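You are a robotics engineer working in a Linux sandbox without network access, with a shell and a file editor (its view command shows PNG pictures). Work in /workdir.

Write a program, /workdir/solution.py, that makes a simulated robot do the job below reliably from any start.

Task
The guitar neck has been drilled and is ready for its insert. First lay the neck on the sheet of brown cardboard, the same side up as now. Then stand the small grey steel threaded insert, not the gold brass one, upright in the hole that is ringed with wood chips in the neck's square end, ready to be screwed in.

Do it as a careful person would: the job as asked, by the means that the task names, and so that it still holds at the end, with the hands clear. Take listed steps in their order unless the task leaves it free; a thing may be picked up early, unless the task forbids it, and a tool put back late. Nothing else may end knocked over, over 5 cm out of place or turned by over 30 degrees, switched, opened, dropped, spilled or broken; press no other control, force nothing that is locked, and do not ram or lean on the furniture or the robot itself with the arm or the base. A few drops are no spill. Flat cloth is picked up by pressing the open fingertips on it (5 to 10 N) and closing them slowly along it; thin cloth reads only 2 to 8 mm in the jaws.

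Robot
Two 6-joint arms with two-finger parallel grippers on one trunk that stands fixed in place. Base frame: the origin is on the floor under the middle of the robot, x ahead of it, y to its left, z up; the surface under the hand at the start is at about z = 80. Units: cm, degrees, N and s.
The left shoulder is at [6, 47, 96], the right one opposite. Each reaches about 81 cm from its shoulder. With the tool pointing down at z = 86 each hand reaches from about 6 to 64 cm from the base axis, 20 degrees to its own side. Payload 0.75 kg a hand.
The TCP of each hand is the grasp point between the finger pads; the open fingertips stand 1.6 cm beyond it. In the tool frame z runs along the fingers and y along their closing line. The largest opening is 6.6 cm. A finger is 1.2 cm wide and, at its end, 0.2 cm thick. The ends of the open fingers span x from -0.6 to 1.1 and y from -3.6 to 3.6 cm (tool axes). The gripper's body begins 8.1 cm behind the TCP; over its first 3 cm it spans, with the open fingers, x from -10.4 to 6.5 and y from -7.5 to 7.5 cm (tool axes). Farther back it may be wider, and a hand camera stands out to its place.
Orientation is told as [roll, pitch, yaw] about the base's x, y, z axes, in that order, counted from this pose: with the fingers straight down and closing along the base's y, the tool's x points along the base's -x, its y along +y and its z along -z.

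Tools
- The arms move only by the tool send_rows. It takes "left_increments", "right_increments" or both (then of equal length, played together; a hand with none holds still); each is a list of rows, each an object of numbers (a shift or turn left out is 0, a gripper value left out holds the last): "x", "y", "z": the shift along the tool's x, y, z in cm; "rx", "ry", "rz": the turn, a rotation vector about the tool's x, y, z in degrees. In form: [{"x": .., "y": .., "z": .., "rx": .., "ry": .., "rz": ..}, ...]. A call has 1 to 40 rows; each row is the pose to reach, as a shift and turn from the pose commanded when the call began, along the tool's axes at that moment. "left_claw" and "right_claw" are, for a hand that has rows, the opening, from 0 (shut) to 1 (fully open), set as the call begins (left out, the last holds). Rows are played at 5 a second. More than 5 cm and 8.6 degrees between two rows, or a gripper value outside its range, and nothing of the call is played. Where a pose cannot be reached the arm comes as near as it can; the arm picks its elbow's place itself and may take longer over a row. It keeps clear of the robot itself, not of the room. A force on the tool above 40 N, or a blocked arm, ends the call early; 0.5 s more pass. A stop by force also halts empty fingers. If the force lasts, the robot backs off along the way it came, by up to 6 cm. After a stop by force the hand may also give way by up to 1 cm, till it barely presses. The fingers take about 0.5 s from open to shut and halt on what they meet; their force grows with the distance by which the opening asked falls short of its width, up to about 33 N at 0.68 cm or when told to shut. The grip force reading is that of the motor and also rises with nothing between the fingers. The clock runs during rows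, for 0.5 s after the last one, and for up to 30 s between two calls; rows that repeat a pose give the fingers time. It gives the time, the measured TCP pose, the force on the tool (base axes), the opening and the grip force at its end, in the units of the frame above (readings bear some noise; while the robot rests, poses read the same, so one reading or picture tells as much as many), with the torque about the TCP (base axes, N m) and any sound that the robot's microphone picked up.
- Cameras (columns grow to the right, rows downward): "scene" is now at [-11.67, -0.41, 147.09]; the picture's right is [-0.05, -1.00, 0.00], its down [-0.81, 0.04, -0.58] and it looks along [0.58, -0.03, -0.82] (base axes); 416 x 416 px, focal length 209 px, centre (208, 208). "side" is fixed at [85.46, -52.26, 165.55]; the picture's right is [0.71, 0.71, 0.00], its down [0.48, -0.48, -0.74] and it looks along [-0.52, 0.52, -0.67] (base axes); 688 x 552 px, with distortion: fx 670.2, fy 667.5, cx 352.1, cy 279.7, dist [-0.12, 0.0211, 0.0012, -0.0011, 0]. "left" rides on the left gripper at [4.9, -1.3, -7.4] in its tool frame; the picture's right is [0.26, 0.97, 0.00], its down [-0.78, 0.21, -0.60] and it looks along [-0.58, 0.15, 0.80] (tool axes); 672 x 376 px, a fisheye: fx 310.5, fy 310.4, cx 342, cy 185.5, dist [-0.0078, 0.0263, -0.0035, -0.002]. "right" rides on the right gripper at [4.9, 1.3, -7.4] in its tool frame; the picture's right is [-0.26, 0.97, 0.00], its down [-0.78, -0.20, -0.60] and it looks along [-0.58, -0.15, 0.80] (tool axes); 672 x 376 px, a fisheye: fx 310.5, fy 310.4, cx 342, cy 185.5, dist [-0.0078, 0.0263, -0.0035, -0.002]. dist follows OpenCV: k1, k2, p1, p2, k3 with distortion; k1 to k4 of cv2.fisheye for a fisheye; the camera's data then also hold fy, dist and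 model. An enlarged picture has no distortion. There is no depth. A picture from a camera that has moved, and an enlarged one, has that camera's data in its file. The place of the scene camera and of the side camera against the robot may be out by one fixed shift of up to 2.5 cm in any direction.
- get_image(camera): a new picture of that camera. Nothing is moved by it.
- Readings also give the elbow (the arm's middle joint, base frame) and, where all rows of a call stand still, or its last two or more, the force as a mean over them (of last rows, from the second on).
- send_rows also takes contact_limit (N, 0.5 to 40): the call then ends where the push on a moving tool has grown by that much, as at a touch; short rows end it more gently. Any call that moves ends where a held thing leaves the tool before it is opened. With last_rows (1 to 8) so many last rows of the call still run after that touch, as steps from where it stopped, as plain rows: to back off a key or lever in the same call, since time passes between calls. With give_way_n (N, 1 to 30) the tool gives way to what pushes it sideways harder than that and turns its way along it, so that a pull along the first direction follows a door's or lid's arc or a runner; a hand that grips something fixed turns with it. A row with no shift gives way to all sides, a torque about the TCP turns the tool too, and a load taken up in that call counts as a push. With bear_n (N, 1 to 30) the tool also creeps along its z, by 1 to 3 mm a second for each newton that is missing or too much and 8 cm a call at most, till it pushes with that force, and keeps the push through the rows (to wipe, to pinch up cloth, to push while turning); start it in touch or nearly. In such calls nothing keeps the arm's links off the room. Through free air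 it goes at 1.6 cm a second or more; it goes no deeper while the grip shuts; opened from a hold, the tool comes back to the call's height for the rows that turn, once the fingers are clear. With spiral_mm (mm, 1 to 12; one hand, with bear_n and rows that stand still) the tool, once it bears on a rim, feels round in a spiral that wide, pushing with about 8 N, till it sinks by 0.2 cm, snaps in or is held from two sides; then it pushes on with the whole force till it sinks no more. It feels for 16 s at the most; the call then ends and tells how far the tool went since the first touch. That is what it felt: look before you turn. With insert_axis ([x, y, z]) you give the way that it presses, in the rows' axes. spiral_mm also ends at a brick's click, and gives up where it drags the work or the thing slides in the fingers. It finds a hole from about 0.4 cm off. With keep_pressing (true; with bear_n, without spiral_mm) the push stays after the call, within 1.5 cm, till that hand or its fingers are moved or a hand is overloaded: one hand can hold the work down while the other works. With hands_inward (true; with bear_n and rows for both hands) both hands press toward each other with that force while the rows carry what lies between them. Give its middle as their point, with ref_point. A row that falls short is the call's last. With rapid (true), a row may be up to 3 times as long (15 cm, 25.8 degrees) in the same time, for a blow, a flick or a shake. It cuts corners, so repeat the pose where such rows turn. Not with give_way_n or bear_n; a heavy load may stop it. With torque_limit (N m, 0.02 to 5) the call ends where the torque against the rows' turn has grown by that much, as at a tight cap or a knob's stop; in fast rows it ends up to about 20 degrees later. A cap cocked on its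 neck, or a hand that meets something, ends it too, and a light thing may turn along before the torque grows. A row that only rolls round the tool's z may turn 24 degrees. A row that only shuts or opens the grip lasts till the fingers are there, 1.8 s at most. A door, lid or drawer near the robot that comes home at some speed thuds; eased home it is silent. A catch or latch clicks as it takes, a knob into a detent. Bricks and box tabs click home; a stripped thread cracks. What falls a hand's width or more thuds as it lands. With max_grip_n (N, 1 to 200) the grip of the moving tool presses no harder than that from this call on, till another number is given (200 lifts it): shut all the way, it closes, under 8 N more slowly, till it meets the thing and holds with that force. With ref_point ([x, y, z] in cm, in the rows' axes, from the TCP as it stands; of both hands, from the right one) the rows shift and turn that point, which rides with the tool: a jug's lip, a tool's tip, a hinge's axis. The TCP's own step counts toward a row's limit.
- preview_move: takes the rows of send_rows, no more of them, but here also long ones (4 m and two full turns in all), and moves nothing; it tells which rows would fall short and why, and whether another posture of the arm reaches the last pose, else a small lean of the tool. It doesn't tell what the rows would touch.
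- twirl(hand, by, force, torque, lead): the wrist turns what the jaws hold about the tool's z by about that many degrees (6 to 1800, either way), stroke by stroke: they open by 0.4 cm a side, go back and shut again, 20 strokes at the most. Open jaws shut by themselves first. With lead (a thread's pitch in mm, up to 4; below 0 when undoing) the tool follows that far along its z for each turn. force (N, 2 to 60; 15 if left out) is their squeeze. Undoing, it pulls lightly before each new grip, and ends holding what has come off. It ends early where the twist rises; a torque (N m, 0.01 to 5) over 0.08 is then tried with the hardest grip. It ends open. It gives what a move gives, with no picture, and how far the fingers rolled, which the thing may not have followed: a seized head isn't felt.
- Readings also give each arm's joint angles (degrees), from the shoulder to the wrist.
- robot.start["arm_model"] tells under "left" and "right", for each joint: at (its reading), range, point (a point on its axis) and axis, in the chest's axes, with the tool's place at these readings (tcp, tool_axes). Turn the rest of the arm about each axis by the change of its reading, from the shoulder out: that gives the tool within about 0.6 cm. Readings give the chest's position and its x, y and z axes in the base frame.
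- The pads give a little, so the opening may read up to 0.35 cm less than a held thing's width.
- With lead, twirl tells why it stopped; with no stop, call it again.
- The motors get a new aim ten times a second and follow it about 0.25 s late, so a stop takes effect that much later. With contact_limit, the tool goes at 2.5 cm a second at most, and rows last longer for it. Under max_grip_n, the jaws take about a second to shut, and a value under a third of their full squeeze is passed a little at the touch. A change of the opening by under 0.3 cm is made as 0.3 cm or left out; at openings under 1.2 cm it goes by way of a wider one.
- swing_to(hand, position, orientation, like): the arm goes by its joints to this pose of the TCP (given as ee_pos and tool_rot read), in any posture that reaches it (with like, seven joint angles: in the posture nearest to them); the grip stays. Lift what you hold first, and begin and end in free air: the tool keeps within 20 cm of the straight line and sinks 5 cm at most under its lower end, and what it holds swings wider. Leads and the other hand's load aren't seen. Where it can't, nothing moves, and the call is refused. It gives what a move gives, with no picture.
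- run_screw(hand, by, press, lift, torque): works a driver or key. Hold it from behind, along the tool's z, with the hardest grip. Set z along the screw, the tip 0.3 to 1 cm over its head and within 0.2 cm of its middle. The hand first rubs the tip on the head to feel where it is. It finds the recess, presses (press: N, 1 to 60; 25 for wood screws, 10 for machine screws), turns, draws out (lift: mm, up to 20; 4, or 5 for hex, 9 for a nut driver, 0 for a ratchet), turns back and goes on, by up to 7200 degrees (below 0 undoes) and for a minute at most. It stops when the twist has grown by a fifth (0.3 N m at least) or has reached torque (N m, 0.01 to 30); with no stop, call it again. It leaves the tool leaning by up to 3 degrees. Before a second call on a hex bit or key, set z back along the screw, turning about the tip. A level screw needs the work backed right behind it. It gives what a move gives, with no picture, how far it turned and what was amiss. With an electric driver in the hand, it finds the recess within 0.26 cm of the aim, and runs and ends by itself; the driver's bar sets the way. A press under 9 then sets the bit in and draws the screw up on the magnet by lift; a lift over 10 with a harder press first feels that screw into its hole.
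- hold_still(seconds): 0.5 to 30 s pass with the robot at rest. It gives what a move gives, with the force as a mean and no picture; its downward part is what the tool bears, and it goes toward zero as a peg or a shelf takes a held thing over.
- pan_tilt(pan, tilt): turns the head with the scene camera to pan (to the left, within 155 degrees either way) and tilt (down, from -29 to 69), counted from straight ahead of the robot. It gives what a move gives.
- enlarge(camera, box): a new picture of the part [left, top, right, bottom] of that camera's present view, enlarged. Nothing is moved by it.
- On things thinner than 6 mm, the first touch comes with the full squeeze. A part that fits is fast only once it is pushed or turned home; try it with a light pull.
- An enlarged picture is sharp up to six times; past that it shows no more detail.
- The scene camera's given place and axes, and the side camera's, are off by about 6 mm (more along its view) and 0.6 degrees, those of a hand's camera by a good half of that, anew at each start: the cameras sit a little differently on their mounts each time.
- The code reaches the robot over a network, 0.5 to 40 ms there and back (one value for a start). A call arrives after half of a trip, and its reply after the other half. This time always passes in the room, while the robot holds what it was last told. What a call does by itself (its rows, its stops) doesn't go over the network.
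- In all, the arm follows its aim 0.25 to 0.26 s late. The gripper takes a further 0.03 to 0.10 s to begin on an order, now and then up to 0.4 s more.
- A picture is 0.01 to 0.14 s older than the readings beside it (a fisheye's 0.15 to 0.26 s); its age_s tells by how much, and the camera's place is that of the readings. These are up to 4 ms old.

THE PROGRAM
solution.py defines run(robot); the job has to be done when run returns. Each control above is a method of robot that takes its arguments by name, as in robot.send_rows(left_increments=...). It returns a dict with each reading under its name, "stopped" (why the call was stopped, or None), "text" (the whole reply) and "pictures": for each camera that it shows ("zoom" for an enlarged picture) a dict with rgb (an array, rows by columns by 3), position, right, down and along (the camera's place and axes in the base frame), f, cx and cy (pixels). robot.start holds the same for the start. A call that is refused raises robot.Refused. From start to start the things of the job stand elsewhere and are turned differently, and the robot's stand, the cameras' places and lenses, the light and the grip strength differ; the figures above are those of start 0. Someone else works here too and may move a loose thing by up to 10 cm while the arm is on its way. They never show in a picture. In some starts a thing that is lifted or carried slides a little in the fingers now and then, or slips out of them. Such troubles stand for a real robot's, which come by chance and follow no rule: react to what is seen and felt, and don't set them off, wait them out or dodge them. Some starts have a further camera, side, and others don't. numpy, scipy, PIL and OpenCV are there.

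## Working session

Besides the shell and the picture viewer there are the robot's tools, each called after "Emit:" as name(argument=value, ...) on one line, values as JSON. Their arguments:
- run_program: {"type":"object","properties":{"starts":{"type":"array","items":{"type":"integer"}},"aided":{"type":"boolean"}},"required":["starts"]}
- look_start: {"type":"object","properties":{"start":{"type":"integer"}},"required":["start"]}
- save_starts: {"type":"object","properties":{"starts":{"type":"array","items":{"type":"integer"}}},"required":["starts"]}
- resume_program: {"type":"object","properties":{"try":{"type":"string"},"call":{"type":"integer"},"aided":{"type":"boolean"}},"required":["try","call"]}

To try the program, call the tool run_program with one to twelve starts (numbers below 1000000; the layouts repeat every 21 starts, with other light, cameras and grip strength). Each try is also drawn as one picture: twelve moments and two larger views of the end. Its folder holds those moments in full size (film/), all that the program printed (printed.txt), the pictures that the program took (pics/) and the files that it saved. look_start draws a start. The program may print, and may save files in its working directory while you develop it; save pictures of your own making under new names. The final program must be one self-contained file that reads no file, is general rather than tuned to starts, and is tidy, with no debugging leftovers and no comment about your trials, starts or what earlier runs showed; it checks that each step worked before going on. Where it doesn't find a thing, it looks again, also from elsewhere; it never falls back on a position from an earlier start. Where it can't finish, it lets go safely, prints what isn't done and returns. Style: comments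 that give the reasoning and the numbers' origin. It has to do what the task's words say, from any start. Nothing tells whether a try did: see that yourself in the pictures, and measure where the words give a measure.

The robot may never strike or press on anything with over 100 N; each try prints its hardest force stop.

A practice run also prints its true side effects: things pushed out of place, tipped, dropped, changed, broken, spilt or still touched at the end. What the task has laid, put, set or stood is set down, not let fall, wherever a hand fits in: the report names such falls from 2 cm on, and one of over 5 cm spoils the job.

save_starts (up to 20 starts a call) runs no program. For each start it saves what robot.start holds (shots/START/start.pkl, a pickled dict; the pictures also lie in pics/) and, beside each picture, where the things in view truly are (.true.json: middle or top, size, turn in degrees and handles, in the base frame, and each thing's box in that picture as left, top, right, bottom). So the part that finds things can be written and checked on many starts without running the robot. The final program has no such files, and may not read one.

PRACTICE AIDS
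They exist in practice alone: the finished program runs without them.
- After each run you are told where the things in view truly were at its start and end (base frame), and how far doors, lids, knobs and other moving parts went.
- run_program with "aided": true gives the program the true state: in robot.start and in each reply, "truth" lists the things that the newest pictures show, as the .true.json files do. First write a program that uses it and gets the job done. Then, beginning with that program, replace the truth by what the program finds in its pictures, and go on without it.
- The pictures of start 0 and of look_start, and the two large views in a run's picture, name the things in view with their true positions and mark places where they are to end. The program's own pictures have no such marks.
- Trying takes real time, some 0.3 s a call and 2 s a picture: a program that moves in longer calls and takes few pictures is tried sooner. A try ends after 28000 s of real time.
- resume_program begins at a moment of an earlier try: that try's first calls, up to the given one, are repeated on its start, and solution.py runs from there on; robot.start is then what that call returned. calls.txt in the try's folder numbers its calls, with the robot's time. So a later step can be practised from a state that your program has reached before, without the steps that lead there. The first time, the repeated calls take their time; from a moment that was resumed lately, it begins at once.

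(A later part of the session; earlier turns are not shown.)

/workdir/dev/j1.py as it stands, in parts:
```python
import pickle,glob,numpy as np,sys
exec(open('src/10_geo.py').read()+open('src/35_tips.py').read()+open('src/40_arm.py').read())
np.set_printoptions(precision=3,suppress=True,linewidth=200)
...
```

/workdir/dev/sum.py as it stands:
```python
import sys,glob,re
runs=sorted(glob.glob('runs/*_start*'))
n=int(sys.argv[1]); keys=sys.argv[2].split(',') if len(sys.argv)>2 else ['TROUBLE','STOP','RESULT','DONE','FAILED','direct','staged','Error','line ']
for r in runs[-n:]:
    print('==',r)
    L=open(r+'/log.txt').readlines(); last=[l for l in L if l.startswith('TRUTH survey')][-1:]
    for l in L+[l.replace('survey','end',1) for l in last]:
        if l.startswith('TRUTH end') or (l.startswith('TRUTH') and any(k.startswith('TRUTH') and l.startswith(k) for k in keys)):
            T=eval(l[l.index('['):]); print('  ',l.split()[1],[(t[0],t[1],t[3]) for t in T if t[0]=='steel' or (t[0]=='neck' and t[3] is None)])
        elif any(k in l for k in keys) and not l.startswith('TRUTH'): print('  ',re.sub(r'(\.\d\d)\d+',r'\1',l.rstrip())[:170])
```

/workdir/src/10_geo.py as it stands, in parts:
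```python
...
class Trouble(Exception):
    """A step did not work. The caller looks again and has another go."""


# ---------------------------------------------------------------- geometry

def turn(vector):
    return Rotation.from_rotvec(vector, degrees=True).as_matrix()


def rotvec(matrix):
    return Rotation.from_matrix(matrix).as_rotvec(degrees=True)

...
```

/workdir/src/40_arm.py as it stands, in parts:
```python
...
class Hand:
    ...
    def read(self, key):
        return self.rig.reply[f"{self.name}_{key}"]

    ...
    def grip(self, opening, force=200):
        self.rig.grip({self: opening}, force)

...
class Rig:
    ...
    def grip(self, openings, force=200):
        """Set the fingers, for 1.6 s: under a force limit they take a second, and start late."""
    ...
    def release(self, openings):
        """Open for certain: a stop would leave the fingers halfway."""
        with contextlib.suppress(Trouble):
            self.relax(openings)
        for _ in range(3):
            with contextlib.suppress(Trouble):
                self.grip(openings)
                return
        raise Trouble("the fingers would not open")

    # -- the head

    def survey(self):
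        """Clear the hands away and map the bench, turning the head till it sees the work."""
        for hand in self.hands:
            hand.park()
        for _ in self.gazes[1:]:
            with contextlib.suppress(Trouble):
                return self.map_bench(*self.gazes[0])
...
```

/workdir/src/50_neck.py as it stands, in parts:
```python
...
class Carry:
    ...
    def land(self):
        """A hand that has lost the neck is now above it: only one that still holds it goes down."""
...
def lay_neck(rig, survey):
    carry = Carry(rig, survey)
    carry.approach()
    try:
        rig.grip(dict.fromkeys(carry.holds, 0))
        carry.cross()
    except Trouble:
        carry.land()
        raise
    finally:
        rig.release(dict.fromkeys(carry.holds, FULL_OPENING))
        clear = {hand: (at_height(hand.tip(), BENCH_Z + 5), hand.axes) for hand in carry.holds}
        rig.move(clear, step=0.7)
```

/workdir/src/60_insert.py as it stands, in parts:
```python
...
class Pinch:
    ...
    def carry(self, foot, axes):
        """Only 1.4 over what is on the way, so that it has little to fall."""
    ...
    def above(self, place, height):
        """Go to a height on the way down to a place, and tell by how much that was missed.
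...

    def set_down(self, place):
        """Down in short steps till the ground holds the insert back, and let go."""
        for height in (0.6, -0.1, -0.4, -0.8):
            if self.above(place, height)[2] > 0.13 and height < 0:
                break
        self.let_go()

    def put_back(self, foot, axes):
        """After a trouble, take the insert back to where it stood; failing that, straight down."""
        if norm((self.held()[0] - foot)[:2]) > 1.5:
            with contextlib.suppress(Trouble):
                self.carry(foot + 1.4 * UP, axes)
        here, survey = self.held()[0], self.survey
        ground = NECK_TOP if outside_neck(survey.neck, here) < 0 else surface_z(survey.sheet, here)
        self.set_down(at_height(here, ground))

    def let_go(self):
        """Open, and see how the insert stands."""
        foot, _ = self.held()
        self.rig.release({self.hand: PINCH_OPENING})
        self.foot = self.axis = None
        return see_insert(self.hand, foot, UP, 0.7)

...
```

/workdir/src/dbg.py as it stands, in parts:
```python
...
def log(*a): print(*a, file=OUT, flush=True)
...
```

Emit:
run_program(starts=[220,227,228,214,212,229,210,211])

```text
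start 220: the program ran to its end; ended at 301 s after 219 calls; force stops 0; side effects: none; picture: runs/046_start220/film.png
truly, at the start (base frame, cm): guitar neck middle [31.5, -23.4, 81.3], turned -90.0 degrees; cardboard sheet middle [58.3, 0.8, 80.2], turned -96.0 degrees; steel threaded insert middle [68.2, 8.8, 81.0], turned -96.0 degrees; neck heel hole top [31.5, 3.0, 80.9], turned -90.0 degrees; right bench drawer middle [42.2, -18.0, 67.8], slid to 0.0 (shut 0.0, open 34.0); brass threaded insert middle [67.2, -1.1, 81.0], turned -96.0 degrees
truly, at the end (base frame, cm): guitar neck middle [49.7, 0.9, 81.7], turned -95.0 degrees; cardboard sheet middle [58.0, 0.7, 80.2], turned -96.0 degrees; steel threaded insert middle [51.9, 27.1, 83.7], turned -122.0 degrees; neck heel hole top [51.9, 27.1, 81.3], turned -95.0 degrees; mahogany trial block middle [35.0, 60.0, 81.4], turned -90.0 degrees; long hex key middle [48.3, 65.0, 81.0], turned -90.0 degrees; vise jaw middle [20.8, 78.0, 85.8], slid to 8.0 (shut 0.0, open 9.0); drill press switch middle [56.7, -59.3, 133.2], turned to -25.0 degrees (shut -25.0, open 25.0); plywood board middle [62.6, -60.1, 97.8], turned -90.0 degrees; grip mat middle [63.5, -61.5, 97.2], its own corners [[50.2, -41.0, 97.2], [50.2, -81.1, 97.2], [71.0, -82.3, 97.2], [80.0, -41.0, 97.2]], 100% lying open; drill chuck middle [65.0, -60.0, 118.1], turned to 0.0 degrees (shut 0.0, open 360.0); quill lock lever middle [63.9, -52.4, 128.0], turned to 70.0 degrees (shut 0.0, open 70.0); vise handle middle [12.1, 78.0, 84.0], turned to 7200.0 degrees (shut 0.0, open 8100.0); drill press table middle [64.5, -60.6, 95.4], slid to 0.0 (shut 0.0, open 4.0); drill quill middle [65.0, -60.0, 128.9], slid to 0.0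 (shut 0.0, open 6.0)
truly, parts that move: right bench drawer slides from 0 (shut) to 340 (open) mm: 0 at the start, 0 to 0 on the way, 0 at the end; vise jaw slides from 0 (shut) to 90 (open) mm: 80 at the start, 80 to 80 on the way, 80 at the end; vise handle turns from 0 (shut) to 8100 (open) degrees: 7200 at the start, 7200 to 7200 on the way, 7200 at the end; drill press switch turns from -25 (shut) to 25 (open) degrees: -25 at the start, -25 to -25 on the way, -25 at the end; drill chuck turns from 0 (shut) to 360 (open) degrees: 0 at the start, 0 to 0 on the way, 0 at the end; quill lock lever turns from 0 (shut) to 70 (open) degrees: 70 at the start, 70 to 70 on the way, 70 at the end; drill press table slides from 0 (shut) to 40 (open) mm: 0 at the start, 0 to 0 on the way, 0 at the end; drill quill slides from 0 (shut) to 60 (open) mm: 0 at the start, 0 to 0 on the way, 0 at the end
Looking again: a move was cut short: stopped in row 1 (right hand): the held thing left the tool; the commanded pose is now the measured one.
Looking again: a move was cut short: stopped in row 8 (right hand): the held thing left the tool; the commanded pose is now the measured one.

start 227: the program ran to its end; ended at 217 s after 161 calls; force stops 0; side effects: none; picture: runs/046_start227/film.png
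truly, at the start (base frame, cm): guitar neck middle [28.1, 20.2, 81.3], turned 96.0 degrees; cardboard sheet middle [57.8, 0.4, 80.2], turned -84.0 degrees; steel threaded insert middle [65.8, 10.3, 81.0], turned -84.0 degrees; neck heel hole top [30.8, -6.0, 80.9], turned 96.0 degrees; left bench drawer middle [42.2, 40.0, 67.8], slid to 0.0 (shut 0.0, open 34.0); brass threaded insert middle [66.9, 0.3, 81.0], turned -84.0 degrees; right bench drawer middle [42.2, -18.0, 67.8], slid to 0.0 (shut 0.0, open 34.0); black neck bolt middle [35.0, 60.0, 83.6], turned -90.0 degrees
truly, at the end (base frame, cm): guitar neck middle [49.0, 4.6, 81.7], turned 101.0 degrees; cardboard sheet middle [57.8, 0.4, 80.2], turned -84.0 degrees; steel threaded insert middle [54.1, -21.3, 83.7], turned -141.0 degrees; neck heel hole top [54.1, -21.2, 81.3], turned 101.0 degrees; black neck bolt middle [35.0, 60.0, 83.6], turned -90.0 degrees; mahogany trial block middle [35.0, 60.0, 81.4], turned -90.0 degrees; long hex key middle [48.3, 65.0, 81.0], turned -90.0 degrees; vise jaw middle [20.8, 78.0, 85.8], slid to 8.0 (shut 0.0, open 9.0); plywood board middle [62.6, -60.1, 97.8], turned -90.0 degrees; drill press switch middle [56.6, -59.3, 133.2], turned to -25.0 degrees (shut -25.0, open 25.0); grip mat middle [63.5, -61.5, 97.2], its own corners [[50.2, -41.0, 97.2], [50.2, -81.1, 97.2], [71.0, -82.4, 97.2], [80.0, -41.0, 97.2]], 100% lying open; drill chuck middle [65.0, -60.0, 118.1], turned to 0.0 degrees (shut 0.0, open 360.0); quill lock lever middle [63.9, -52.5, 128.0], turned to 70.0 degrees (shut 0.0, open 70.0); drill press table middle [64.5, -60.6, 95.4], slid to 0.0 (shut 0.0, open 4.0); vise handle middle [12.1, 78.0, 84.0], turned to 7200.0 degrees (shut 0.0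, open 8100.0)
truly, parts that move: left bench drawer slides from 0 (shut) to 340 (open) mm: 0 at the start, 0 to 0 on the way, 0 at the end; right bench drawer slides from 0 (shut) to 340 (open) mm: 0 at the start, 0 to 0 on the way, 0 at the end; vise jaw slides from 0 (shut) to 90 (open) mm: 80 at the start, 80 to 80 on the way, 80 at the end; vise handle turns from 0 (shut) to 8100 (open) degrees: 7200 at the start, 7200 to 7200 on the way, 7200 at the end; drill press switch turns from -25 (shut) to 25 (open) degrees: -25 at the start, -25 to -25 on the way, -25 at the end; drill chuck turns from 0 (shut) to 360 (open) degrees: 0 at the start, 0 to 0 on the way, 0 at the end; quill lock lever turns from 0 (shut) to 70 (open) degrees: 70 at the start, 70 to 70 on the way, 70 at the end; drill press table slides from 0 (shut) to 40 (open) mm: 0 at the start, 0 to 0 on the way, 0 at the end
Looking again: the steel insert is not where it was expected.

start 228: the program ran to its end; ended at 183 s after 133 calls; force stops 0; side effects: none; picture: runs/046_start228/film.png
truly, at the start (base frame, cm): guitar neck middle [32.8, 24.7, 81.3], turned 83.0 degrees; cardboard sheet middle [61.4, 6.2, 80.2], turned -91.0 degrees; steel threaded insert middle [70.6, 15.0, 81.0], turned -91.0 degrees; neck heel hole top [29.7, -1.5, 80.9], turned 83.0 degrees; brass threaded insert middle [70.4, 5.0, 81.0], turned -91.0 degrees
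truly, at the end (base frame, cm): guitar neck middle [52.1, 11.2, 81.7], turned 83.0 degrees; cardboard sheet middle [61.4, 6.2, 80.2], turned -91.0 degrees; steel threaded insert middle [48.9, -15.0, 83.7], turned -130.0 degrees; neck heel hole top [48.9, -15.0, 81.3], turned 83.0 degrees; black neck bolt middle [35.0, 65.0, 83.6], turned -90.0 degrees; mahogany trial block middle [35.0, 65.0, 81.4], turned -90.0 degrees; plywood board middle [62.6, -55.1, 97.8], turned -90.0 degrees; drill press switch middle [56.7, -54.3, 133.2], turned to -25.0 degrees (shut -25.0, open 25.0); grip mat middle [63.5, -56.5, 97.2], its own corners [[50.2, -36.0, 97.2], [50.2, -76.1, 97.2], [71.0, -77.3, 97.2], [80.0, -36.0, 97.2]], 100% lying open; drill chuck middle [65.0, -55.0, 118.1], turned to 0.0 degrees (shut 0.0, open 360.0); long hex key middle [48.3, 70.0, 81.0], turned -90.0 degrees; drill press table middle [64.5, -55.6, 95.4], slid to 0.0 (shut 0.0, open 4.0); quill lock lever middle [63.9, -47.4, 128.0], turned to 70.0 degrees (shut 0.0, open 70.0); vise jaw middle [20.8, 83.0, 85.8], slid to 8.0 (shut 0.0, open 9.0); drill quill middle [65.0, -55.0, 128.9], slid to 0.0 (shut 0.0, open 6.0)
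truly, parts that move: vise jaw slides from 0 (shut) to 90 (open) mm: 80 at the start, 80 to 80 on the way, 80 at the end; drill chuck turns from 0 (shut) to 360 (open) degrees: 0 at the start, 0 to 0 on the way, 0 at the end; drill press table slides from 0 (shut) to 40 (open) mm: 0 at the start, 0 to 0 on the way, 0 at the end; drill press switch turns from -25 (shut) to 25 (open) degrees: -25 at the start, -25 to -25 on the way, -25 at the end; quill lock lever turns from 0 (shut) to 70 (open) degrees: 70 at the start, 70 to 70 on the way, 70 at the end; drill quill slides from 0 (shut) to 60 (open) mm: 0 at the start, 0 to 0 on the way, 0 at the end; sixth tuner post turns from -720 (shut) to 720 (open) degrees: -0 at the start, -0 to -0 on the way, -0 at the end

start 214: the program ran to its end; ended at 147 s after 104 calls; force stops 0; side effects: none; picture: runs/046_start214/film.png
truly, at the start (base frame, cm): guitar neck middle [31.5, -8.4, 81.3], turned -90.0 degrees; cardboard sheet middle [56.1, 4.9, 80.2], turned -89.0 degrees; steel threaded insert middle [64.9, 14.1, 81.0], turned -89.0 degrees; neck heel hole top [31.5, 18.0, 80.9], turned -90.0 degrees; brass threaded insert middle [65.1, 4.1, 81.0], turned -89.0 degrees
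truly, at the end (base frame, cm): guitar neck middle [46.6, 3.0, 81.7], turned -88.0 degrees; cardboard sheet middle [56.1, 4.9, 80.2], turned -89.0 degrees; steel threaded insert middle [45.7, 29.3, 83.7], turned -84.0 degrees; neck heel hole top [45.7, 29.3, 81.3], turned -88.0 degrees; plywood board middle [62.6, -45.1, 97.8], turned -90.0 degrees; drill press switch middle [56.7, -44.3, 133.2], turned to -25.0 degrees (shut -25.0, open 25.0); grip mat middle [63.5, -46.5, 97.2], its own corners [[50.2, -26.0, 97.2], [50.2, -66.1, 97.2], [71.0, -67.3, 97.2], [80.0, -26.0, 97.2]], 100% lying open; drill chuck middle [65.0, -45.0, 118.1], turned to 0.0 degrees (shut 0.0, open 360.0); mahogany trial block middle [35.0, 75.0, 81.4], turned -90.0 degrees; drill press table middle [64.5, -45.6, 95.4], slid to 0.0 (shut 0.0, open 4.0); quill lock lever middle [63.9, -37.4, 128.0], turned to 70.0 degrees (shut 0.0, open 70.0); drill quill middle [65.0, -45.0, 128.9], slid to 0.0 (shut 0.0, open 6.0); left bench drawer middle [42.2, 55.0, 67.8], slid to 0.0 (shut 0.0, open 34.0)
truly, parts that move: drill press switch turns from -25 (shut) to 25 (open) degrees: -25 at the start, -25 to -25 on the way, -25 at the end; drill chuck turns from 0 (shut) to 360 (open) degrees: 0 at the start, 0 to 0 on the way, 0 at the end; drill press table slides from 0 (shut) to 40 (open) mm: 0 at the start, 0 to 0 on the way, 0 at the end; quill lock lever turns from 0 (shut) to 70 (open) degrees: 70 at the start, 70 to 70 on the way, 70 at the end; drill quill slides from 0 (shut) to 60 (open) mm: 0 at the start, 0 to 0 on the way, 0 at the end; left bench drawer slides from 0 (shut) to 340 (open) mm: 0 at the start, 0 to 0 on the way, 0 at the end

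start 212: the program ran to its end; ended at 147 s after 104 calls; force stops 0; side effects: none; picture: runs/046_start212/film.png
truly, at the start (base frame, cm): guitar neck middle [23.9, 39.6, 81.3], turned 89.0 degrees; cardboard sheet middle [55.6, 5.2, 80.2], turned 92.0 degrees; steel threaded insert middle [46.9, -4.1, 81.0], turned 92.0 degrees; neck heel hole top [23.7, 13.3, 80.9], turned 89.0 degrees; brass threaded insert middle [46.6, 5.9, 81.0], turned 92.0 degrees; black neck bolt middle [35.0, 65.0, 83.6], turned -90.0 degrees; left bench drawer middle [42.2, 45.0, 67.8], slid to 0.0 (shut 0.0, open 34.0); mahogany trial block middle [35.0, 65.0, 81.4], turned -90.0 degrees; right bench drawer middle [42.2, -13.0, 67.8], slid to 0.0 (shut 0.0, open 34.0); long hex key middle [48.3, 70.0, 81.0], turned -90.0 degrees
truly, at the end (base frame, cm): guitar neck middle [53.8, 10.2, 81.7], turned 86.0 degrees; cardboard sheet middle [55.6, 5.2, 80.2], turned 92.0 degrees; steel threaded insert middle [52.0, -16.1, 83.7], turned 79.0 degrees; neck heel hole top [52.0, -16.1, 81.3], turned 86.0 degrees; black neck bolt middle [35.0, 65.0, 83.6], turned -90.0 degrees; mahogany trial block middle [35.0, 65.0, 81.4], turned -90.0 degrees; plywood board middle [62.6, -55.1, 97.8], turned -90.0 degrees; drill press switch middle [56.6, -54.3, 133.2], turned to -25.0 degrees (shut -25.0, open 25.0); grip mat middle [63.5, -56.5, 97.2], its own corners [[50.2, -36.0, 97.2], [50.2, -76.1, 97.2], [71.0, -77.4, 97.2], [80.0, -36.0, 97.2]], 100% lying open; drill chuck middle [65.0, -55.0, 118.1], turned to 0.0 degrees (shut 0.0, open 360.0); long hex key middle [48.3, 70.0, 81.0], turned -90.0 degrees; drill press table middle [64.5, -55.6, 95.4], slid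 to 0.0 (shut 0.0, open 4.0); quill lock lever middle [63.9, -47.5, 128.0], turned to 70.0 degrees (shut 0.0, open 70.0); drill quill middle [65.0, -55.0, 128.9], slid to 0.0 (shut 0.0, open 6.0); vise jaw middle [20.8, 83.0, 85.8], slid to 8.0 (shut 0.0, open 9.0); left bench drawer middle [42.2, 45.0, 67.8], slid to 0.0 (shut 0.0, open 34.0)
truly, parts that move: left bench drawer slides from 0 (shut) to 340 (open) mm: 0 at the start, 0 to 0 on the way, 0 at the end; right bench drawer slides from 0 (shut) to 340 (open) mm: 0 at the start, 0 to 0 on the way, 0 at the end; vise jaw slides from 0 (shut) to 90 (open) mm: 80 at the start, 80 to 80 on the way, 80 at the end; drill chuck turns from 0 (shut) to 360 (open) degrees: 0 at the start, 0 to 0 on the way, 0 at the end; drill press table slides from 0 (shut) to 40 (open) mm: 0 at the start, 0 to 0 on the way, 0 at the end; quill lock lever turns from 0 (shut) to 70 (open) degrees: 70 at the start, 70 to 70 on the way, 70 at the end; drill quill slides from 0 (shut) to 60 (open) mm: 0 at the start, 0 to 0 on the way, 0 at the end; drill press switch turns from -25 (shut) to 25 (open) degrees: -25 at the start, -25 to -25 on the way, -25 at the end

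start 229: the program ran to its end; ended at 163 s after 117 calls; force stops 0; side effects: none; picture: runs/046_start229/film.png
truly, at the start (base frame, cm): guitar neck middle [28.0, -18.7, 81.3], turned -82.0 degrees; cardboard sheet middle [58.7, 6.8, 80.2], turned 88.0 degrees; steel threaded insert middle [49.4, -1.9, 81.0], turned 88.0 degrees; neck heel hole top [24.2, 7.4, 80.9], turned -82.0 degrees; brass threaded insert middle [49.7, 8.1, 81.0], turned 88.0 degrees
truly, at the end (base frame, cm): guitar neck middle [55.9, 5.0, 81.7], turned -97.0 degrees; cardboard sheet middle [58.7, 6.8, 80.2], turned 88.0 degrees; steel threaded insert middle [59.0, 31.2, 83.7], turned 99.0 degrees; neck heel hole top [59.0, 31.2, 81.3], turned -97.0 degrees; black neck bolt middle [35.0, 65.0, 83.6], turned -90.0 degrees; mahogany trial block middle [35.0, 65.0, 81.4], turned -90.0 degrees; plywood board middle [62.6, -55.1, 97.8], turned -90.0 degrees; drill chuck middle [65.0, -55.0, 118.1], turned to 0.0 degrees (shut 0.0, open 360.0); grip mat middle [63.5, -56.5, 97.2], its own corners [[50.2, -36.0, 97.2], [50.2, -76.1, 97.2], [71.0, -77.3, 97.2], [80.0, -36.0, 97.2]], 100% lying open; long hex key middle [48.3, 70.0, 81.0], turned -90.0 degrees; drill press table middle [64.5, -55.6, 95.4], slid to 0.0 (shut 0.0, open 4.0); quill lock lever middle [63.9, -47.4, 128.0], turned to 70.0 degrees (shut 0.0, open 70.0); drill quill middle [65.0, -55.0, 128.9], slid to 0.0 (shut 0.0, open 6.0); vise jaw middle [20.8, 83.0, 85.8], slid to 8.0 (shut 0.0, open 9.0)
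truly, parts that move: vise jaw slides from 0 (shut) to 90 (open) mm: 80 at the start, 80 to 80 on the way, 80 at the end; drill chuck turns from 0 (shut) to 360 (open) degrees: 0 at the start, 0 to 0 on the way, 0 at the end; drill press table slides from 0 (shut) to 40 (open) mm: 0 at the start, 0 to 0 on the way, 0 at the end; quill lock lever turns from 0 (shut) to 70 (open) degrees: 70 at the start, 70 to 70 on the way, 70 at the end; drill quill slides from 0 (shut) to 60 (open) mm: 0 at the start, 0 to 0 on the way, 0 at the end; drill press switch turns from -25 (shut) to 25 (open) degrees: -25 at the start, -25 to -25 on the way, -25 at the end; right bench drawer slides from 0 (shut) to 340 (open) mm: 0 at the start, 0 to 0 on the way, 0 at the end
Looking again: the steel insert is not where it was expected.

start 210: the program ran to its end; ended at 181 s after 132 calls; force stops 0; side effects: none; picture: runs/046_start210/film.png
truly, at the start (base frame, cm): guitar neck middle [26.2, -9.5, 81.3], turned -92.0 degrees; cardboard sheet middle [58.2, 0.2, 80.2], turned 89.0 degrees; steel threaded insert middle [49.0, -8.6, 81.0], turned 89.0 degrees; neck heel hole top [27.3, 16.8, 80.9], turned -92.0 degrees; brass threaded insert middle [49.2, 1.4, 81.0], turned 89.0 degrees; right bench drawer middle [42.2, -13.0, 67.8], slid to 0.0 (shut 0.0, open 34.0)
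truly, at the end (base frame, cm): guitar neck middle [54.8, -3.9, 81.7], turned -91.0 degrees; cardboard sheet middle [58.2, 0.2, 80.2], turned 88.0 degrees; steel threaded insert middle [55.4, 22.4, 83.7], turned 120.0 degrees; neck heel hole top [55.4, 22.4, 81.3], turned -91.0 degrees; black neck bolt middle [35.0, 65.0, 83.6], turned -90.0 degrees; mahogany trial block middle [35.0, 65.0, 81.4], turned -90.0 degrees; plywood board middle [62.6, -55.1, 97.8], turned -90.0 degrees; drill press switch middle [56.7, -54.3, 133.2], turned to -25.0 degrees (shut -25.0, open 25.0); grip mat middle [63.5, -56.5, 97.2], its own corners [[50.2, -36.0, 97.2], [50.2, -76.1, 97.2], [71.0, -77.3, 97.2], [80.0, -36.0, 97.2]], 100% lying open; long hex key middle [48.3, 70.0, 81.0], turned -90.0 degrees; drill chuck middle [65.0, -55.0, 118.1], turned to 0.0 degrees (shut 0.0, open 360.0); drill press table middle [64.5, -55.6, 95.4], slid to 0.0 (shut 0.0, open 4.0); quill lock lever middle [63.9, -47.4, 128.0], turned to 70.0 degrees (shut 0.0, open 70.0); vise jaw middle [20.8, 83.0, 85.8], slid to 8.0 (shut 0.0, open 9.0); drill quill middle [65.0, -55.0, 128.9], slid to 0.0 (shut 0.0, open 6.0)
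truly, parts that move: right bench drawer slides from 0 (shut) to 340 (open) mm: 0 at the start, 0 to 0 on the way, 0 at the end; vise jaw slides from 0 (shut) to 90 (open) mm: 80 at the start, 80 to 80 on the way, 80 at the end; left bench drawer slides from 0 (shut) to 340 (open) mm: 0 at the start, 0 to 0 on the way, 0 at the end; drill press switch turns from -25 (shut) to 25 (open) degrees: -25 at the start, -25 to -25 on the way, -25 at the end; drill chuck turns from 0 (shut) to 360 (open) degrees: 0 at the start, 0 to 0 on the way, 0 at the end; drill press table slides from 0 (shut) to 40 (open) mm: 0 at the start, 0 to 0 on the way, 0 at the end; quill lock lever turns from 0 (shut) to 70 (open) degrees: 70 at the start, 70 to 70 on the way, 70 at the end; drill quill slides from 0 (shut) to 60 (open) mm: 0 at the start, 0 to 0 on the way, 0 at the end

start 211: the program ran to its end; ended at 139 s after 97 calls; force stops 0; side effects: none; picture: runs/046_start211/film.png
truly, at the start (base frame, cm): guitar neck middle [36.5, -13.4, 81.3], turned -90.0 degrees; cardboard sheet middle [62.2, 8.5, 80.2], turned 91.0 degrees; steel threaded insert middle [53.4, -0.7, 81.0], turned 91.0 degrees; neck heel hole top [36.5, 13.0, 80.9], turned -90.0 degrees; brass threaded insert middle [53.2, 9.3, 81.0], turned 91.0 degrees; right bench drawer middle [47.2, -8.0, 67.8], slid to 0.0 (shut 0.0, open 34.0)
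truly, at the end (base frame, cm): guitar neck middle [58.9, 3.7, 81.7], turned -95.0 degrees; cardboard sheet middle [62.2, 8.5, 80.2], turned 91.0 degrees; steel threaded insert middle [61.0, 29.9, 83.7], turned 120.0 degrees; neck heel hole top [61.1, 29.9, 81.3], turned -95.0 degrees; black neck bolt middle [40.0, 70.0, 83.6], turned -90.0 degrees; mahogany trial block middle [40.0, 70.0, 81.4], turned -90.0 degrees; drill press switch middle [61.7, -49.3, 133.2], turned to -25.0 degrees (shut -25.0, open 25.0); plywood board middle [67.6, -50.1, 97.8], turned -90.0 degrees; grip mat middle [68.5, -51.5, 97.2], its own corners [[55.2, -31.0, 97.2], [55.2, -71.1, 97.2], [76.0, -72.3, 97.2], [85.0, -31.0, 97.2]], 100% lying open; drill chuck middle [70.0, -50.0, 118.1], turned to 0.0 degrees (shut 0.0, open 360.0); long hex key middle [53.3, 75.0, 81.0], turned -90.0 degrees; drill press table middle [69.5, -50.6, 95.4], slid to 0.0 (shut 0.0, open 4.0)
truly, parts that move: right bench drawer slides from 0 (shut) to 340 (open) mm: 0 at the start, 0 to 0 on the way, 0 at the end; drill press switch turns from -25 (shut) to 25 (open) degrees: -25 at the start, -25 to -25 on the way, -25 at the end; drill chuck turns from 0 (shut) to 360 (open) degrees: 0 at the start, 0 to 0 on the way, 0 at the end; drill press table slides from 0 (shut) to 40 (open) mm: 0 at the start, 0 to 0 on the way, 0 at the end; left bench drawer slides from 0 (shut) to 340 (open) mm: 0 at the start, 0 to 0 on the way, 0 at the end
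```

```bash
cd /workdir && python3 dev/sum.py 9 TROUBLE,STOP,RESULT,FAILED,staged,Error,brush
```

```text
== runs/045_start242
   staged 6.79 left 54.0 [60.28 19.11 80.4 ]
   TROUBLE in hand 3.01
   TROUBLE the steel insert is not where it was expected
   RESULT [ 0.05 -0.07 -0.04] 0.50
== runs/046_start210
   staged 2.87 right 12.00 [43.89 -4.74 80.4 ]
   RESULT [ 0.06  0.01 -0.06] 0.35
== runs/046_start211
   RESULT [-0.07 -0.07 -0.01] 0.31
== runs/046_start212
   RESULT [ 0.13  0.06 -0.07] 0.17
== runs/046_start214
   RESULT [-0.06  0.07 -0.05] 0.31
== runs/046_start220
   STOP stopped in row 8 (right hand): the held thing left the tool; the commanded pose is now the measured one [('left', array([43.39, 31.19, 83.78]), 5.52, [17.4, 19.8, 0.
   STOP stopped in row 1 (right hand): the held thing left the tool; the commanded pose is now the measured one [('left', array([43.31, 31.21, 83.3 ]), 5.52, [17.4, 20.4, 0.
   TROUBLE a move was cut short: stopped in row 1 (right hand): the held thing left the tool; the commanded pose is now the measured one
   STOP stopped in row 8 (right hand): the held thing left the tool; the commanded pose is now the measured one [('left', array([42.88, 30.99, 83.72]), 5.52, [18.1, 18.9, 0.
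   TROUBLE a move was cut short: stopped in row 8 (right hand): the held thing left the tool; the commanded pose is now the measured one
   staged 6.49 left 51.99 [64.02 29.61 80.4 ]
   RESULT [-0.29  0.06 -0.12] 0.41
   RESULT [ 0.04  0.01 -0.08] 0.37
== runs/046_start227
   staged 4.49 left 48.00 [44.5  -9.08 80.4 ]
   TROUBLE in hand 2.99
   TROUBLE the steel insert is not where it was expected
   staged 4.59 left 37.99 [44.48 -2.88 80.4 ]
   RESULT [-0.06 -0.03 -0.05] 0.66
== runs/046_start228
   staged 8.15 left 50.00 [ 40.89 -14.66  80.  ]
   RESULT [-0.06  0.06 -0.07] 0.85
== runs/046_start229
   TROUBLE in hand 3.0
   TROUBLE the steel insert is not where it was expected
   RESULT [-0.   -0.04 -0.11] 0.58
```

View /workdir/runs/046_start220/film.png

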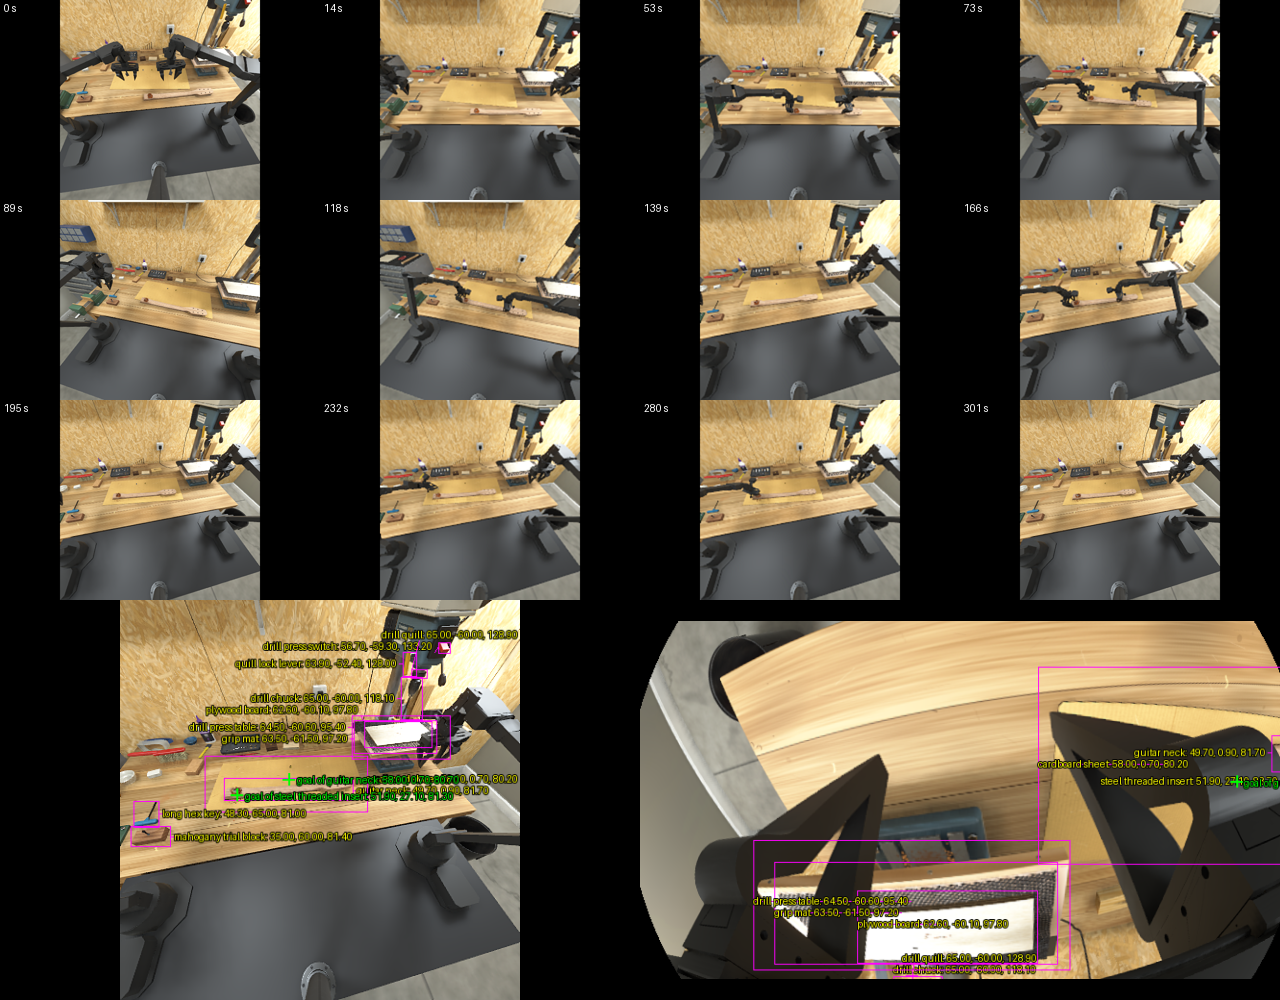

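```bash
cd /workdir && sed -n 17,80p runs/046_start220/log.txt | cut -c1-420
```

```text
   right at [ 30.31 -34.86  84.42] miss [0.01 0.12 0.03] [-0.14 -0.3  -0.06] F [2.8, 1.8, 7.2] 6.6
chips [30.35  3.07 82.7 ] 0.22900952 [30.5   2.77 82.7 ] 0.26684785
   left at [30.52  6.5  80.4 ] miss [-0.16 -0.02 -0.18] [ 0.3   0.22 -0.15] F [-0.5, 2.4, 6.0] 6.6
   right at [ 30.33 -34.91  80.67] miss [0.03 0.07 0.08] [-0.14 -0.3  -0.06] F [2.6, 1.8, 7.2] 6.6
grip [('left', 5.52, 30.1, array([30.52,  6.48, 80.33])), ('right', 4.34, 30.2, array([ 30.33, -34.92,  80.56]))]
   left at [30.54  6.46 83.6 ] miss [-0.14 -0.06 -0.38] [ 0.6   0.21 -0.14] F [-1.4, 0.1, -12.0] 5.52
   right at [ 30.37 -35.03  83.83] miss [ 0.07 -0.05 -0.16] [-0.23  0.1   0.01] F [-1.5, 0.4, -14.0] 4.34
   left at [31.68 11.55 83.63] miss [-0.05  0.13 -0.46] [0.4  0.41 0.09] F [9.6, -12.3, -7.6] 5.52
   right at [ 31.16 -30.08  83.76] miss [ 0.01 -0.   -0.2 ] [-0.23  0.2   0.2 ] F [-10.3, -3.9, 0.6] 4.22
   left at [33.26 20.03 83.92] miss [ 0.04  0.03 -0.27] [ 0.32  0.34 -0.01] F [12.5, -10.0, -7.0] 5.52
   right at [ 32.21 -21.72  83.86] miss [-0.15 -0.23 -0.12] [-0.4   0.32 -0.21] F [-11.0, -10.7, -3.0] 4.22
   left at [35.94 27.92 83.97] miss [-0.03  0.07 -0.14] [0.03 0.25 0.51] F [14.0, -7.5, -8.8] 5.52
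   right at [ 34.5  -13.92  83.57] miss [-0.09 -0.29 -0.37] [-0.27  0.52  0.04] F [-11.5, -13.3, -2.1] 4.22
STOP stopped in row 8 (right hand): the held thing left the tool; the commanded pose is now the measured one [('left', array([43.39, 31.19, 83.78]), 5.52, [17.4, 19.8, 0.0, 104.7, 15.8, 54.5, -82.9]), ('right', array([ 40.54, -10.51,  83.78]), 0.0, [42.4, 33.3, 0.0, 81.7, 7.9, 59.9, -43.8])] []
STOP stopped in row 1 (right hand): the held thing left the tool; the commanded pose is now the measured one [('left', array([43.31, 31.21, 83.3 ]), 5.52, [17.4, 20.4, 0.0, 104.8, 15.8, 54.3, -82.9])] []
   left at [43.3  31.21 83.3 ] miss [-0.01  0.    0.  ] [0. 0. 0.] F [0.5, -0.9, -1.2] 5.52
   right at [ 40.55 -10.5   83.8 ] miss [0.   0.01 0.01] [0. 0. 0.] F [-6.1, -4.8, -2.3] 0.0
grip [('left', 6.6, 0.0, array([43.29, 31.22, 83.29])), ('right', 6.6, 0.0, array([ 40.56, -10.5 ,  83.8 ]))]
   left at [43.23 31.26 84.75] miss [-0.06  0.04 -0.25] [ 0.32  0.38 -0.06] F [0.0, 0.2, -9.7] 6.6
   right at [ 40.51 -10.49  84.75] miss [-0.05  0.   -0.25] [-0.18  0.4   0.26] F [-3.0, -1.4, -9.5] 6.6
TROUBLE a move was cut short: stopped in row 1 (right hand): the held thing left the tool; the commanded pose is now the measured one
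   left at [43.17 31.24 93.86] miss [-0.06 -0.03 -0.14] [0.11 0.29 0.05] F [0.0, -0.2, -9.4] 6.6
   right at [ 40.54 -10.53  93.72] miss [-0.07 -0.1  -0.28] [-0.08  0.21 -0.07] F [-1.9, -1.6, -8.5] 6.6
survey neck [42.78 28.09] -93.69807911083177 sheet [57.07  1.5 ] 83.5 steel [67.26  9.27 80.4 ] [66.03 -0.69 80.4 ] 1.0088279005900778
plan 1.0257346591481602 [51.56 28.25] -96.5 [np.int64(10), np.int64(10)]
grip [('left', 6.6, 0.1, array([ 26.23,  48.66, 107.62])), ('right', 6.6, 0.1, array([ 25.69, -47.13, 107.98]))]
   left at [43.11 30.88 89.86] miss [ 0.13 -0.2  -0.12] [ 0.27 -0.33  0.05] F [-13.9, 4.5, 0.0] 6.6
   right at [ 40.05 -10.34  89.78] miss [-0.24 -0.01 -0.21] [-0.04 -0.04 -0.15] F [-15.0, -13.9, -3.2] 6.6
left locate 0.64 [ 0.21  1.86 -0.22] [-0.17  0.04  0.22]
right locate 0.64 [0.54 0.44 0.15] [-0.02  0.19  0.02]
   left at [43.17 31.03 84.37] miss [ 0.19 -0.05 -0.02] [-0.02 -0.02  0.1 ] F [3.2, -1.3, 6.5] 6.6
   right at [ 40.33 -10.38  84.27] miss [ 0.03 -0.04 -0.12] [ 0.06 -0.08  0.2 ] F [0.6, 1.1, 5.4] 6.6
chips [42.78 27.79 82.7 ] 0.22517988 [42.48 27.19 82.7 ] 0.24815539
   left at [43.09 30.99 80.68] miss [ 0.11 -0.08  0.09] [ 0.08 -0.03  0.1 ] F [3.5, -1.3, 5.9] 6.6
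   right at [ 40.32 -10.32  80.59] miss [0.02 0.02 0.  ] [ 0.05 -0.27 -0.03] F [4.4, 3.0, 5.3] 6.6
grip [('left', 5.52, 30.3, array([43.1 , 31.  , 80.62])), ('right', 4.34, 30.0, array([ 40.29, -10.3 ,  80.56]))]
STOP stopped in row 8 (right hand): the held thing left the tool; the commanded pose is now the measured one [('left', array([42.88, 30.99, 83.72]), 5.52, [18.1, 18.9, 0.0, 106.9, 15.8, 51.5, -82.9]), ('right', array([ 40.34, -10.08,  84.34]), 0.0, [42.8, 32.4, 0.0, 82.2, 7.5, 59.6, -43.5])] []
   left at [42.85 31.12 80.63] miss [-0.03  0.13  0.04] [0.11 0.08 0.28] F [3.6, 0.5, 12.5] 5.52
   left at [42.85 31.13 80.65] miss [0.   0.01 0.02] [0. 0. 0.] F [2.7, -0.9, 0.8] 5.52
   right at [ 40.34 -10.12  84.32] miss [ 0.   -0.01 -0.01] [0. 0. 0.] F [1.4, 1.8, 0.1] 0.0
grip [('left', 6.6, 0.1, array([42.84, 31.13, 80.65])), ('right', 6.57, 0.0, array([ 40.36, -10.21,  84.33]))]
   left at [42.76 31.23 84.72] miss [-0.08  0.1  -0.28] [ 0.12  0.29 -0.05] F [-1.9, -0.4, -9.5] 6.6
   right at [ 40.54 -10.23  84.96] miss [ 0.18 -0.02 -0.04] [-0.1  -0.09 -0.12] F [5.6, 5.3, -7.1] 6.57
TROUBLE a move was cut short: stopped in row 8 (right hand): the held thing left the tool; the commanded pose is now the measured one
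   left at [42.79 31.36 93.78] miss [ 0.03  0.12 -0.22] [ 0.12  0.29 -0.05] F [-1.0, -0.2, -10.7] 6.6
   right at [ 40.63 -10.33  93.79] miss [ 0.05 -0.11 -0.21] [-0.29  0.03 -0.51] F [-1.4, -2.0, -9.3] 6.57
survey neck [42.73 27.87] -93.9536844112286 sheet [57.64  1.1 ] 84.0 steel [67.49  8.98 80.4 ] [66.44 -0.95 80.4 ] 1.0102460805699753
plan 1.0430328836118232 [51.84 27.29] -95.99999999999999 [np.int64(10), np.int64(10)]
grip [('left', 6.6, 0.1, array([ 25.98,  48.69, 107.88])), ('right', 6.57, 0.1, array([ 25.69, -46.95, 108.01]))]
   left at [42.94 30.89 89.8 ] miss [ 0.    0.03 -0.19] [ 0.07 -0.21  0.19] F [-13.0, 5.8, -0.8] 6.6
   right at [ 39.97 -10.5   89.96] miss [-0.1   0.03 -0.03] [-0.13 -0.14 -0.26] F [-14.9, -14.2, -3.5] 6.57
left locate 0.65 [ 0.03 -0.03  0.04] [ 0.19 -0.27  0.01]
right locate 0.65 [-0.06  0.03  0.08] [ 0.26 -0.35  0.05]
   left at [42.98 30.83 84.35] miss [ 0.04 -0.04 -0.04] [-0.1  -0.21 -0.07] F [0.8, -0.6, 5.1] 6.6
   right at [ 40.09 -10.5   84.4 ] miss [0.01 0.04 0.01] [-0.09 -0.03  0.13] F [4.7, 3.2, 6.9] 6.57
chips [42.73 27.72 82.7 ] 0.22859782 [42.43 27.12 82.7 ] 0.25033966
   left at [43.02 30.89 80.65] miss [0.08 0.02 0.06] [-0.09 -0.01 -0.2 ] F [3.1, -1.6, 6.7] 6.6
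   right at [ 40.12 -10.49  80.54] miss [ 0.04  0.05 -0.05] [ 0.03  0.17 -0.03] F [6.0, 5.2, 9.1] 6.54
grip [('left', 5.52, 29.2, array([43.06, 30.91, 80.61])), ('right', 4.34, 30.2, array([ 40.34, -10.51,  80.53]))]
   left at [42.86 30.75 83.74] miss [-0.08 -0.12 -0.25] [-0.07  0.26  0.14] F [-0.4, -0.3, -12.2] 5.52
   right at [ 39.95 -10.71  83.44] miss [-0.13 -0.18 -0.55] [-0.46  0.21 -0.24] F [-1.7, -2.1, -12.9] 4.34
   left at [43.37 30.64 83.78] miss [-0.03 -0.11 -0.24] [0.02 0.07 0.18] F [-15.3, 3.2, 0.1] 5.52
   right at [ 40.34 -10.8   83.85] miss [-0.13 -0.16 -0.35] [-0.26  0.29 -0.12] F [-4.7, -1.6, -12.7] 4.34
   left at [43.94 30.51 83.71] miss [-0.1  -0.04 -0.31] [0.03 0.26 0.29] F [-15.6, 3.7, -0.4] 5.52
```

```bash
cd /workdir && python3 - <<'E'
import glob,re
for r in sorted(glob.glob('runs/0[34]*_start*')):
    try: L=open(r+'/log.txt').readlines()
    except: continue
    out=[]; on=False
    for l in L:
        if l.startswith('grip') and l.count('(\'')==2:
            v=re.findall(r"\('(\w+)', ([\d.]+), ([\d.]+), array\(\[.*?, *([\d.]+) *\]",l)
            if float(v[0][1])<6 :
                on=True; head=min(v,key=lambda x:float(x[1])); out.append(f'| {head[0]} z{head[3]} F{head[2]} {head[1]}')
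            else: on=False
        elif on and l.startswith('   '+head[0]): out.append(l.split()[-1])
        elif on and l.startswith('STOP'): out.append('STOP')
    print(r[5:],' '.join(out)[:230])
E
```

```text
030_start15 | right z80.51 F33.2 4.35 4.35 4.3 4.28 4.22 4.22 4.22 4.22
030_start16 | right z80.51 F33.2 4.32 4.32 4.32 4.32 4.32 4.32 4.32 4.32
030_start17 | left z80.6 F32.7 4.38 4.38 4.38 4.38 4.38 4.38 4.38 4.38
030_start18 | left z80.58 F25.9 4.34 4.34 4.34 4.34 4.34 4.34 4.34 4.34
030_start19 | right z80.46 F22.2 4.34 4.34 4.34 4.34 4.34 4.34 4.34 4.34
030_start20 | right z80.77 F29.8 4.34 4.34 4.34 4.32 4.32 4.32 4.32 4.32
030_start23 | left z80.63 F21.0 4.35 4.35 4.35 4.35 4.35 4.35 4.35 4.35
030_start33 | right z80.5 F33.2 4.32 4.32 4.32 4.32 4.32 4.32 4.32 4.32
030_start44 | left z80.6 F33.2 4.34 4.34 4.34 4.34 4.34 4.34 4.36 4.36
030_start45 | right z80.53 F32.7 4.38 4.38 4.38 4.38 4.38 4.38 4.38 4.38
031_start44 | left z80.55 F33.3 4.34 4.34 4.34 4.34 4.34 4.34 4.34 4.34
032_start100 | right z80.5 F32.7 4.33 4.33 4.33 4.33 4.33 4.33 4.33 4.33
032_start101 | left z80.55 F32.6 4.33 4.33 4.33 4.33 4.33 4.33 4.33 4.33
032_start102 | left z80.55 F29.0 4.35 4.35 4.35 4.35 4.35 4.35 4.35 4.35
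032_start103 | right z80.61 F32.8 4.32 4.32 4.32 4.32 4.32 4.32 4.32 4.32
032_start104 
032_start105 | right z80.55 F33.1 4.32 STOP 4.32 4.32 | right z80.51 F32.8 4.32 4.32 4.32 4.32 4.32 4.32 4.32 4.32
032_start106 | right z80.53 F25.6 4.33 4.33 4.33 4.33 4.33 4.33 4.33 4.33
032_start107 | left z80.6 F33.4 4.32 4.32 4.32 4.32 4.32 4.32 4.32 4.32
032_start108 | right z80.58 F29.5 4.33 4.33 4.33 4.33 4.33 4.33 4.33 4.33
032_start109 | right z80.53 F33.2 4.33 4.33 4.33 4.33 4.33 4.33 4.33 4.33
032_start110 | left z80.49 F24.8 4.34 4.34 4.34 4.34 4.34 4.34 4.34 4.34
032_start111 | right z80.56 F32.8 4.33 4.33 4.33 4.33 STOP 4.33 4.33 | right z80.91 F33.3 4.33 4.33 STOP 4.29 4.29 | right z80.93 F33.6 4.33 4.33 4.33 4.33 4.33 4.33 4.33 4.33
034_start102 | left z80.56 F29.0 4.35 4.35 4.35 4.35 4.35 4.35 4.35 4.35 4.35
034_start104 | right z80.69 F28.3 4.34 4.34 4.34 4.33 4.33 4.33 4.33 4.33 4.33
034_start107 
034_start111 | right z80.68 F33.2 4.33 4.33 4.33 STOP 0.0 | right z80.6 F33.2 4.33 4.33 4.33 4.33 4.33 4.33 4.33 4.33 4.29
035_start102 | left z80.51 F29.0 4.35 4.35 4.35 4.35 4.35 4.35 4.35 4.35 4.35
035_start107 | left z80.58 F33.2 4.32 4.32 4.32 4.32 4.32 4.32 4.32 4.32 4.32
036_start101 | left z80.51 F32.3 4.33 STOP 0.0 | left z80.57 F32.8 4.33 STOP 0.0 | left z80.56 F33.0 4.33 4.33 4.33 STOP 4.33 4.33 | left z80.48 F33.5 4.33 STOP 0.0 | left z80.56 F33.2 4.33 4.33 4.33 4.22 4.22 4.22 4.22 4.22 4.22
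036_start107 | left z80.59 F33.7 4.32 4.32 4.32 4.32 4.32 4.32 4.32 4.32 4.32
037_start101 | left z80.49 F32.9 4.33 4.33 STOP 4.33 4.33 | left z80.55 F32.8 4.33 4.33 4.33 4.33 4.33 4.33 4.33 4.33 4.33
037_start105 | right z80.58 F33.0 4.32 4.32 4.32 STOP 4.32 4.32 | right z80.65 F32.9 4.32 4.32 4.32 4.32 STOP 4.32 4.32 | right z80.61 F32.7 4.32 4.32 4.32 4.32 4.38 STOP 0.0 | right z80.56 F32.7 4.36 4.36 4.36 4.36 4.36 4.32 4.32 4.32 4.32
037_start111 | right z80.72 F32.8 4.33 4.33 4.33 4.33 4.25 4.25 4.25 4.25 4.25
037_start2 | left z80.58 F25.1 4.32 4.32 STOP 4.35 4.35 | left z80.5 F25.2 4.35 4.35 STOP 4.35 4.32 | left z80.63 F24.8 4.35 4.35 4.35 4.21 4.21 4.21 4.21 4.21 4.21
038_start2 
039_start2 
040_start200 | right z80.58 F32.8 4.26 4.26 4.26 4.26 4.26 4.23 4.23 4.23 4.23
042_start0 
043_start221 | right z80.56 F33.1 4.37 4.37 4.37 4.37 4.37 4.37 4.37 4.37 4.37
044_start11 
045_start242 | right z80.5 F33.0 4.37 4.37 4.37 4.37 4.37 4.37 4.37 4.37 4.37
046_start210 | right z80.56 F32.3 4.31 4.31 4.31 4.31 4.31 4.31 4.31 4.31 4.31
046_start211 | right z80.66 F21.8 4.34 4.34 4.34 4.34 4.34 4.34 4.34 4.34 4.34
046_start212 | left z80.6 F32.2 4.32 4.32 4.32 4.32 4.32 4.32 4.32 4.32 4.32
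046_start214 | right z80.5 F26.6 4.32 4.32 4.32 4.32 4.32 4.32 4.32 4.32 4.32
046_start220 | right z80.56 F30.2 4.34 4.34 4.22 4.22 4.22 STOP STOP 0.0 | right z80.56 F30.0 4.34 STOP 0.0 | right z80.53 F30.2 4.34 4.34 4.34 4.34 4.34 4.34 4.34 4.34 4.34
046_start227 | left z80.37 F33.4 4.36 4.36 4.36 4.36 4.36 4.36 4.36 4.36 4.36
046_start228 | left z80.52 F33.6 4.32 4.32 4.32 4.32 4.32 4.32 4.32 4.32 4.32
046_start229 | right z80.65 F21.0 4.35 4.35 4.35 4.35 4.35 4.35 4.35 4.35 4.35
```

```bash
cd /workdir && python3 - <<'E'
p='src/10_geo.py'; s=open(p).read()
s=s.replace('''    """A step did not work. The caller looks again and has another go."""

''','''    """A step did not work. The caller looks again and has another go."""


def insist(action):
    """For what must not be left half done by a stop, such as putting a load down."""
    for _ in range(2):
        with contextlib.suppress(Trouble):
            return action()
    return action()

''')
open(p,'w').write(s)
p='src/40_arm.py'; s=open(p).read()
old=s[s.index('        for _ in range(3):\n            with contextlib.suppress(Trouble):\n                self.grip(openings)'):s.index('    # -- the head')]
s=s.replace(old,'        insist(lambda: self.grip(openings))\n\n')
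open(p,'w').write(s)
p='src/50_neck.py'; s=open(p).read()
s=s.replace('        carry.land()\n','        insist(carry.land)\n')
open(p,'w').write(s)
p='src/60_insert.py'; s=open(p).read()
old=s[s.index('    def set_down(self, place):'):s.index('    def put_back(self')]
new='''    def lower(self, place):
        """Down in short steps till the ground holds the insert back."""
        for height in (0.6, -0.1, -0.4, -0.8):
            if self.above(place, height)[2] > 0.13 and height < 0:
                break

    def set_down(self, place):
        insist(lambda: self.lower(place))
        self.let_go()

'''
s=s.replace(old,new)
open(p,'w').write(s)
E
./mk.sh; grep -n -A6 "def release" src/40_arm.py
```

```text
332:    def release(self, openings):
333-        """Open for certain: a stop would leave the fingers halfway."""
334-        with contextlib.suppress(Trouble):
335-            self.relax(openings)
336-        insist(lambda: self.grip(openings))
337-
338-    # -- the head
```

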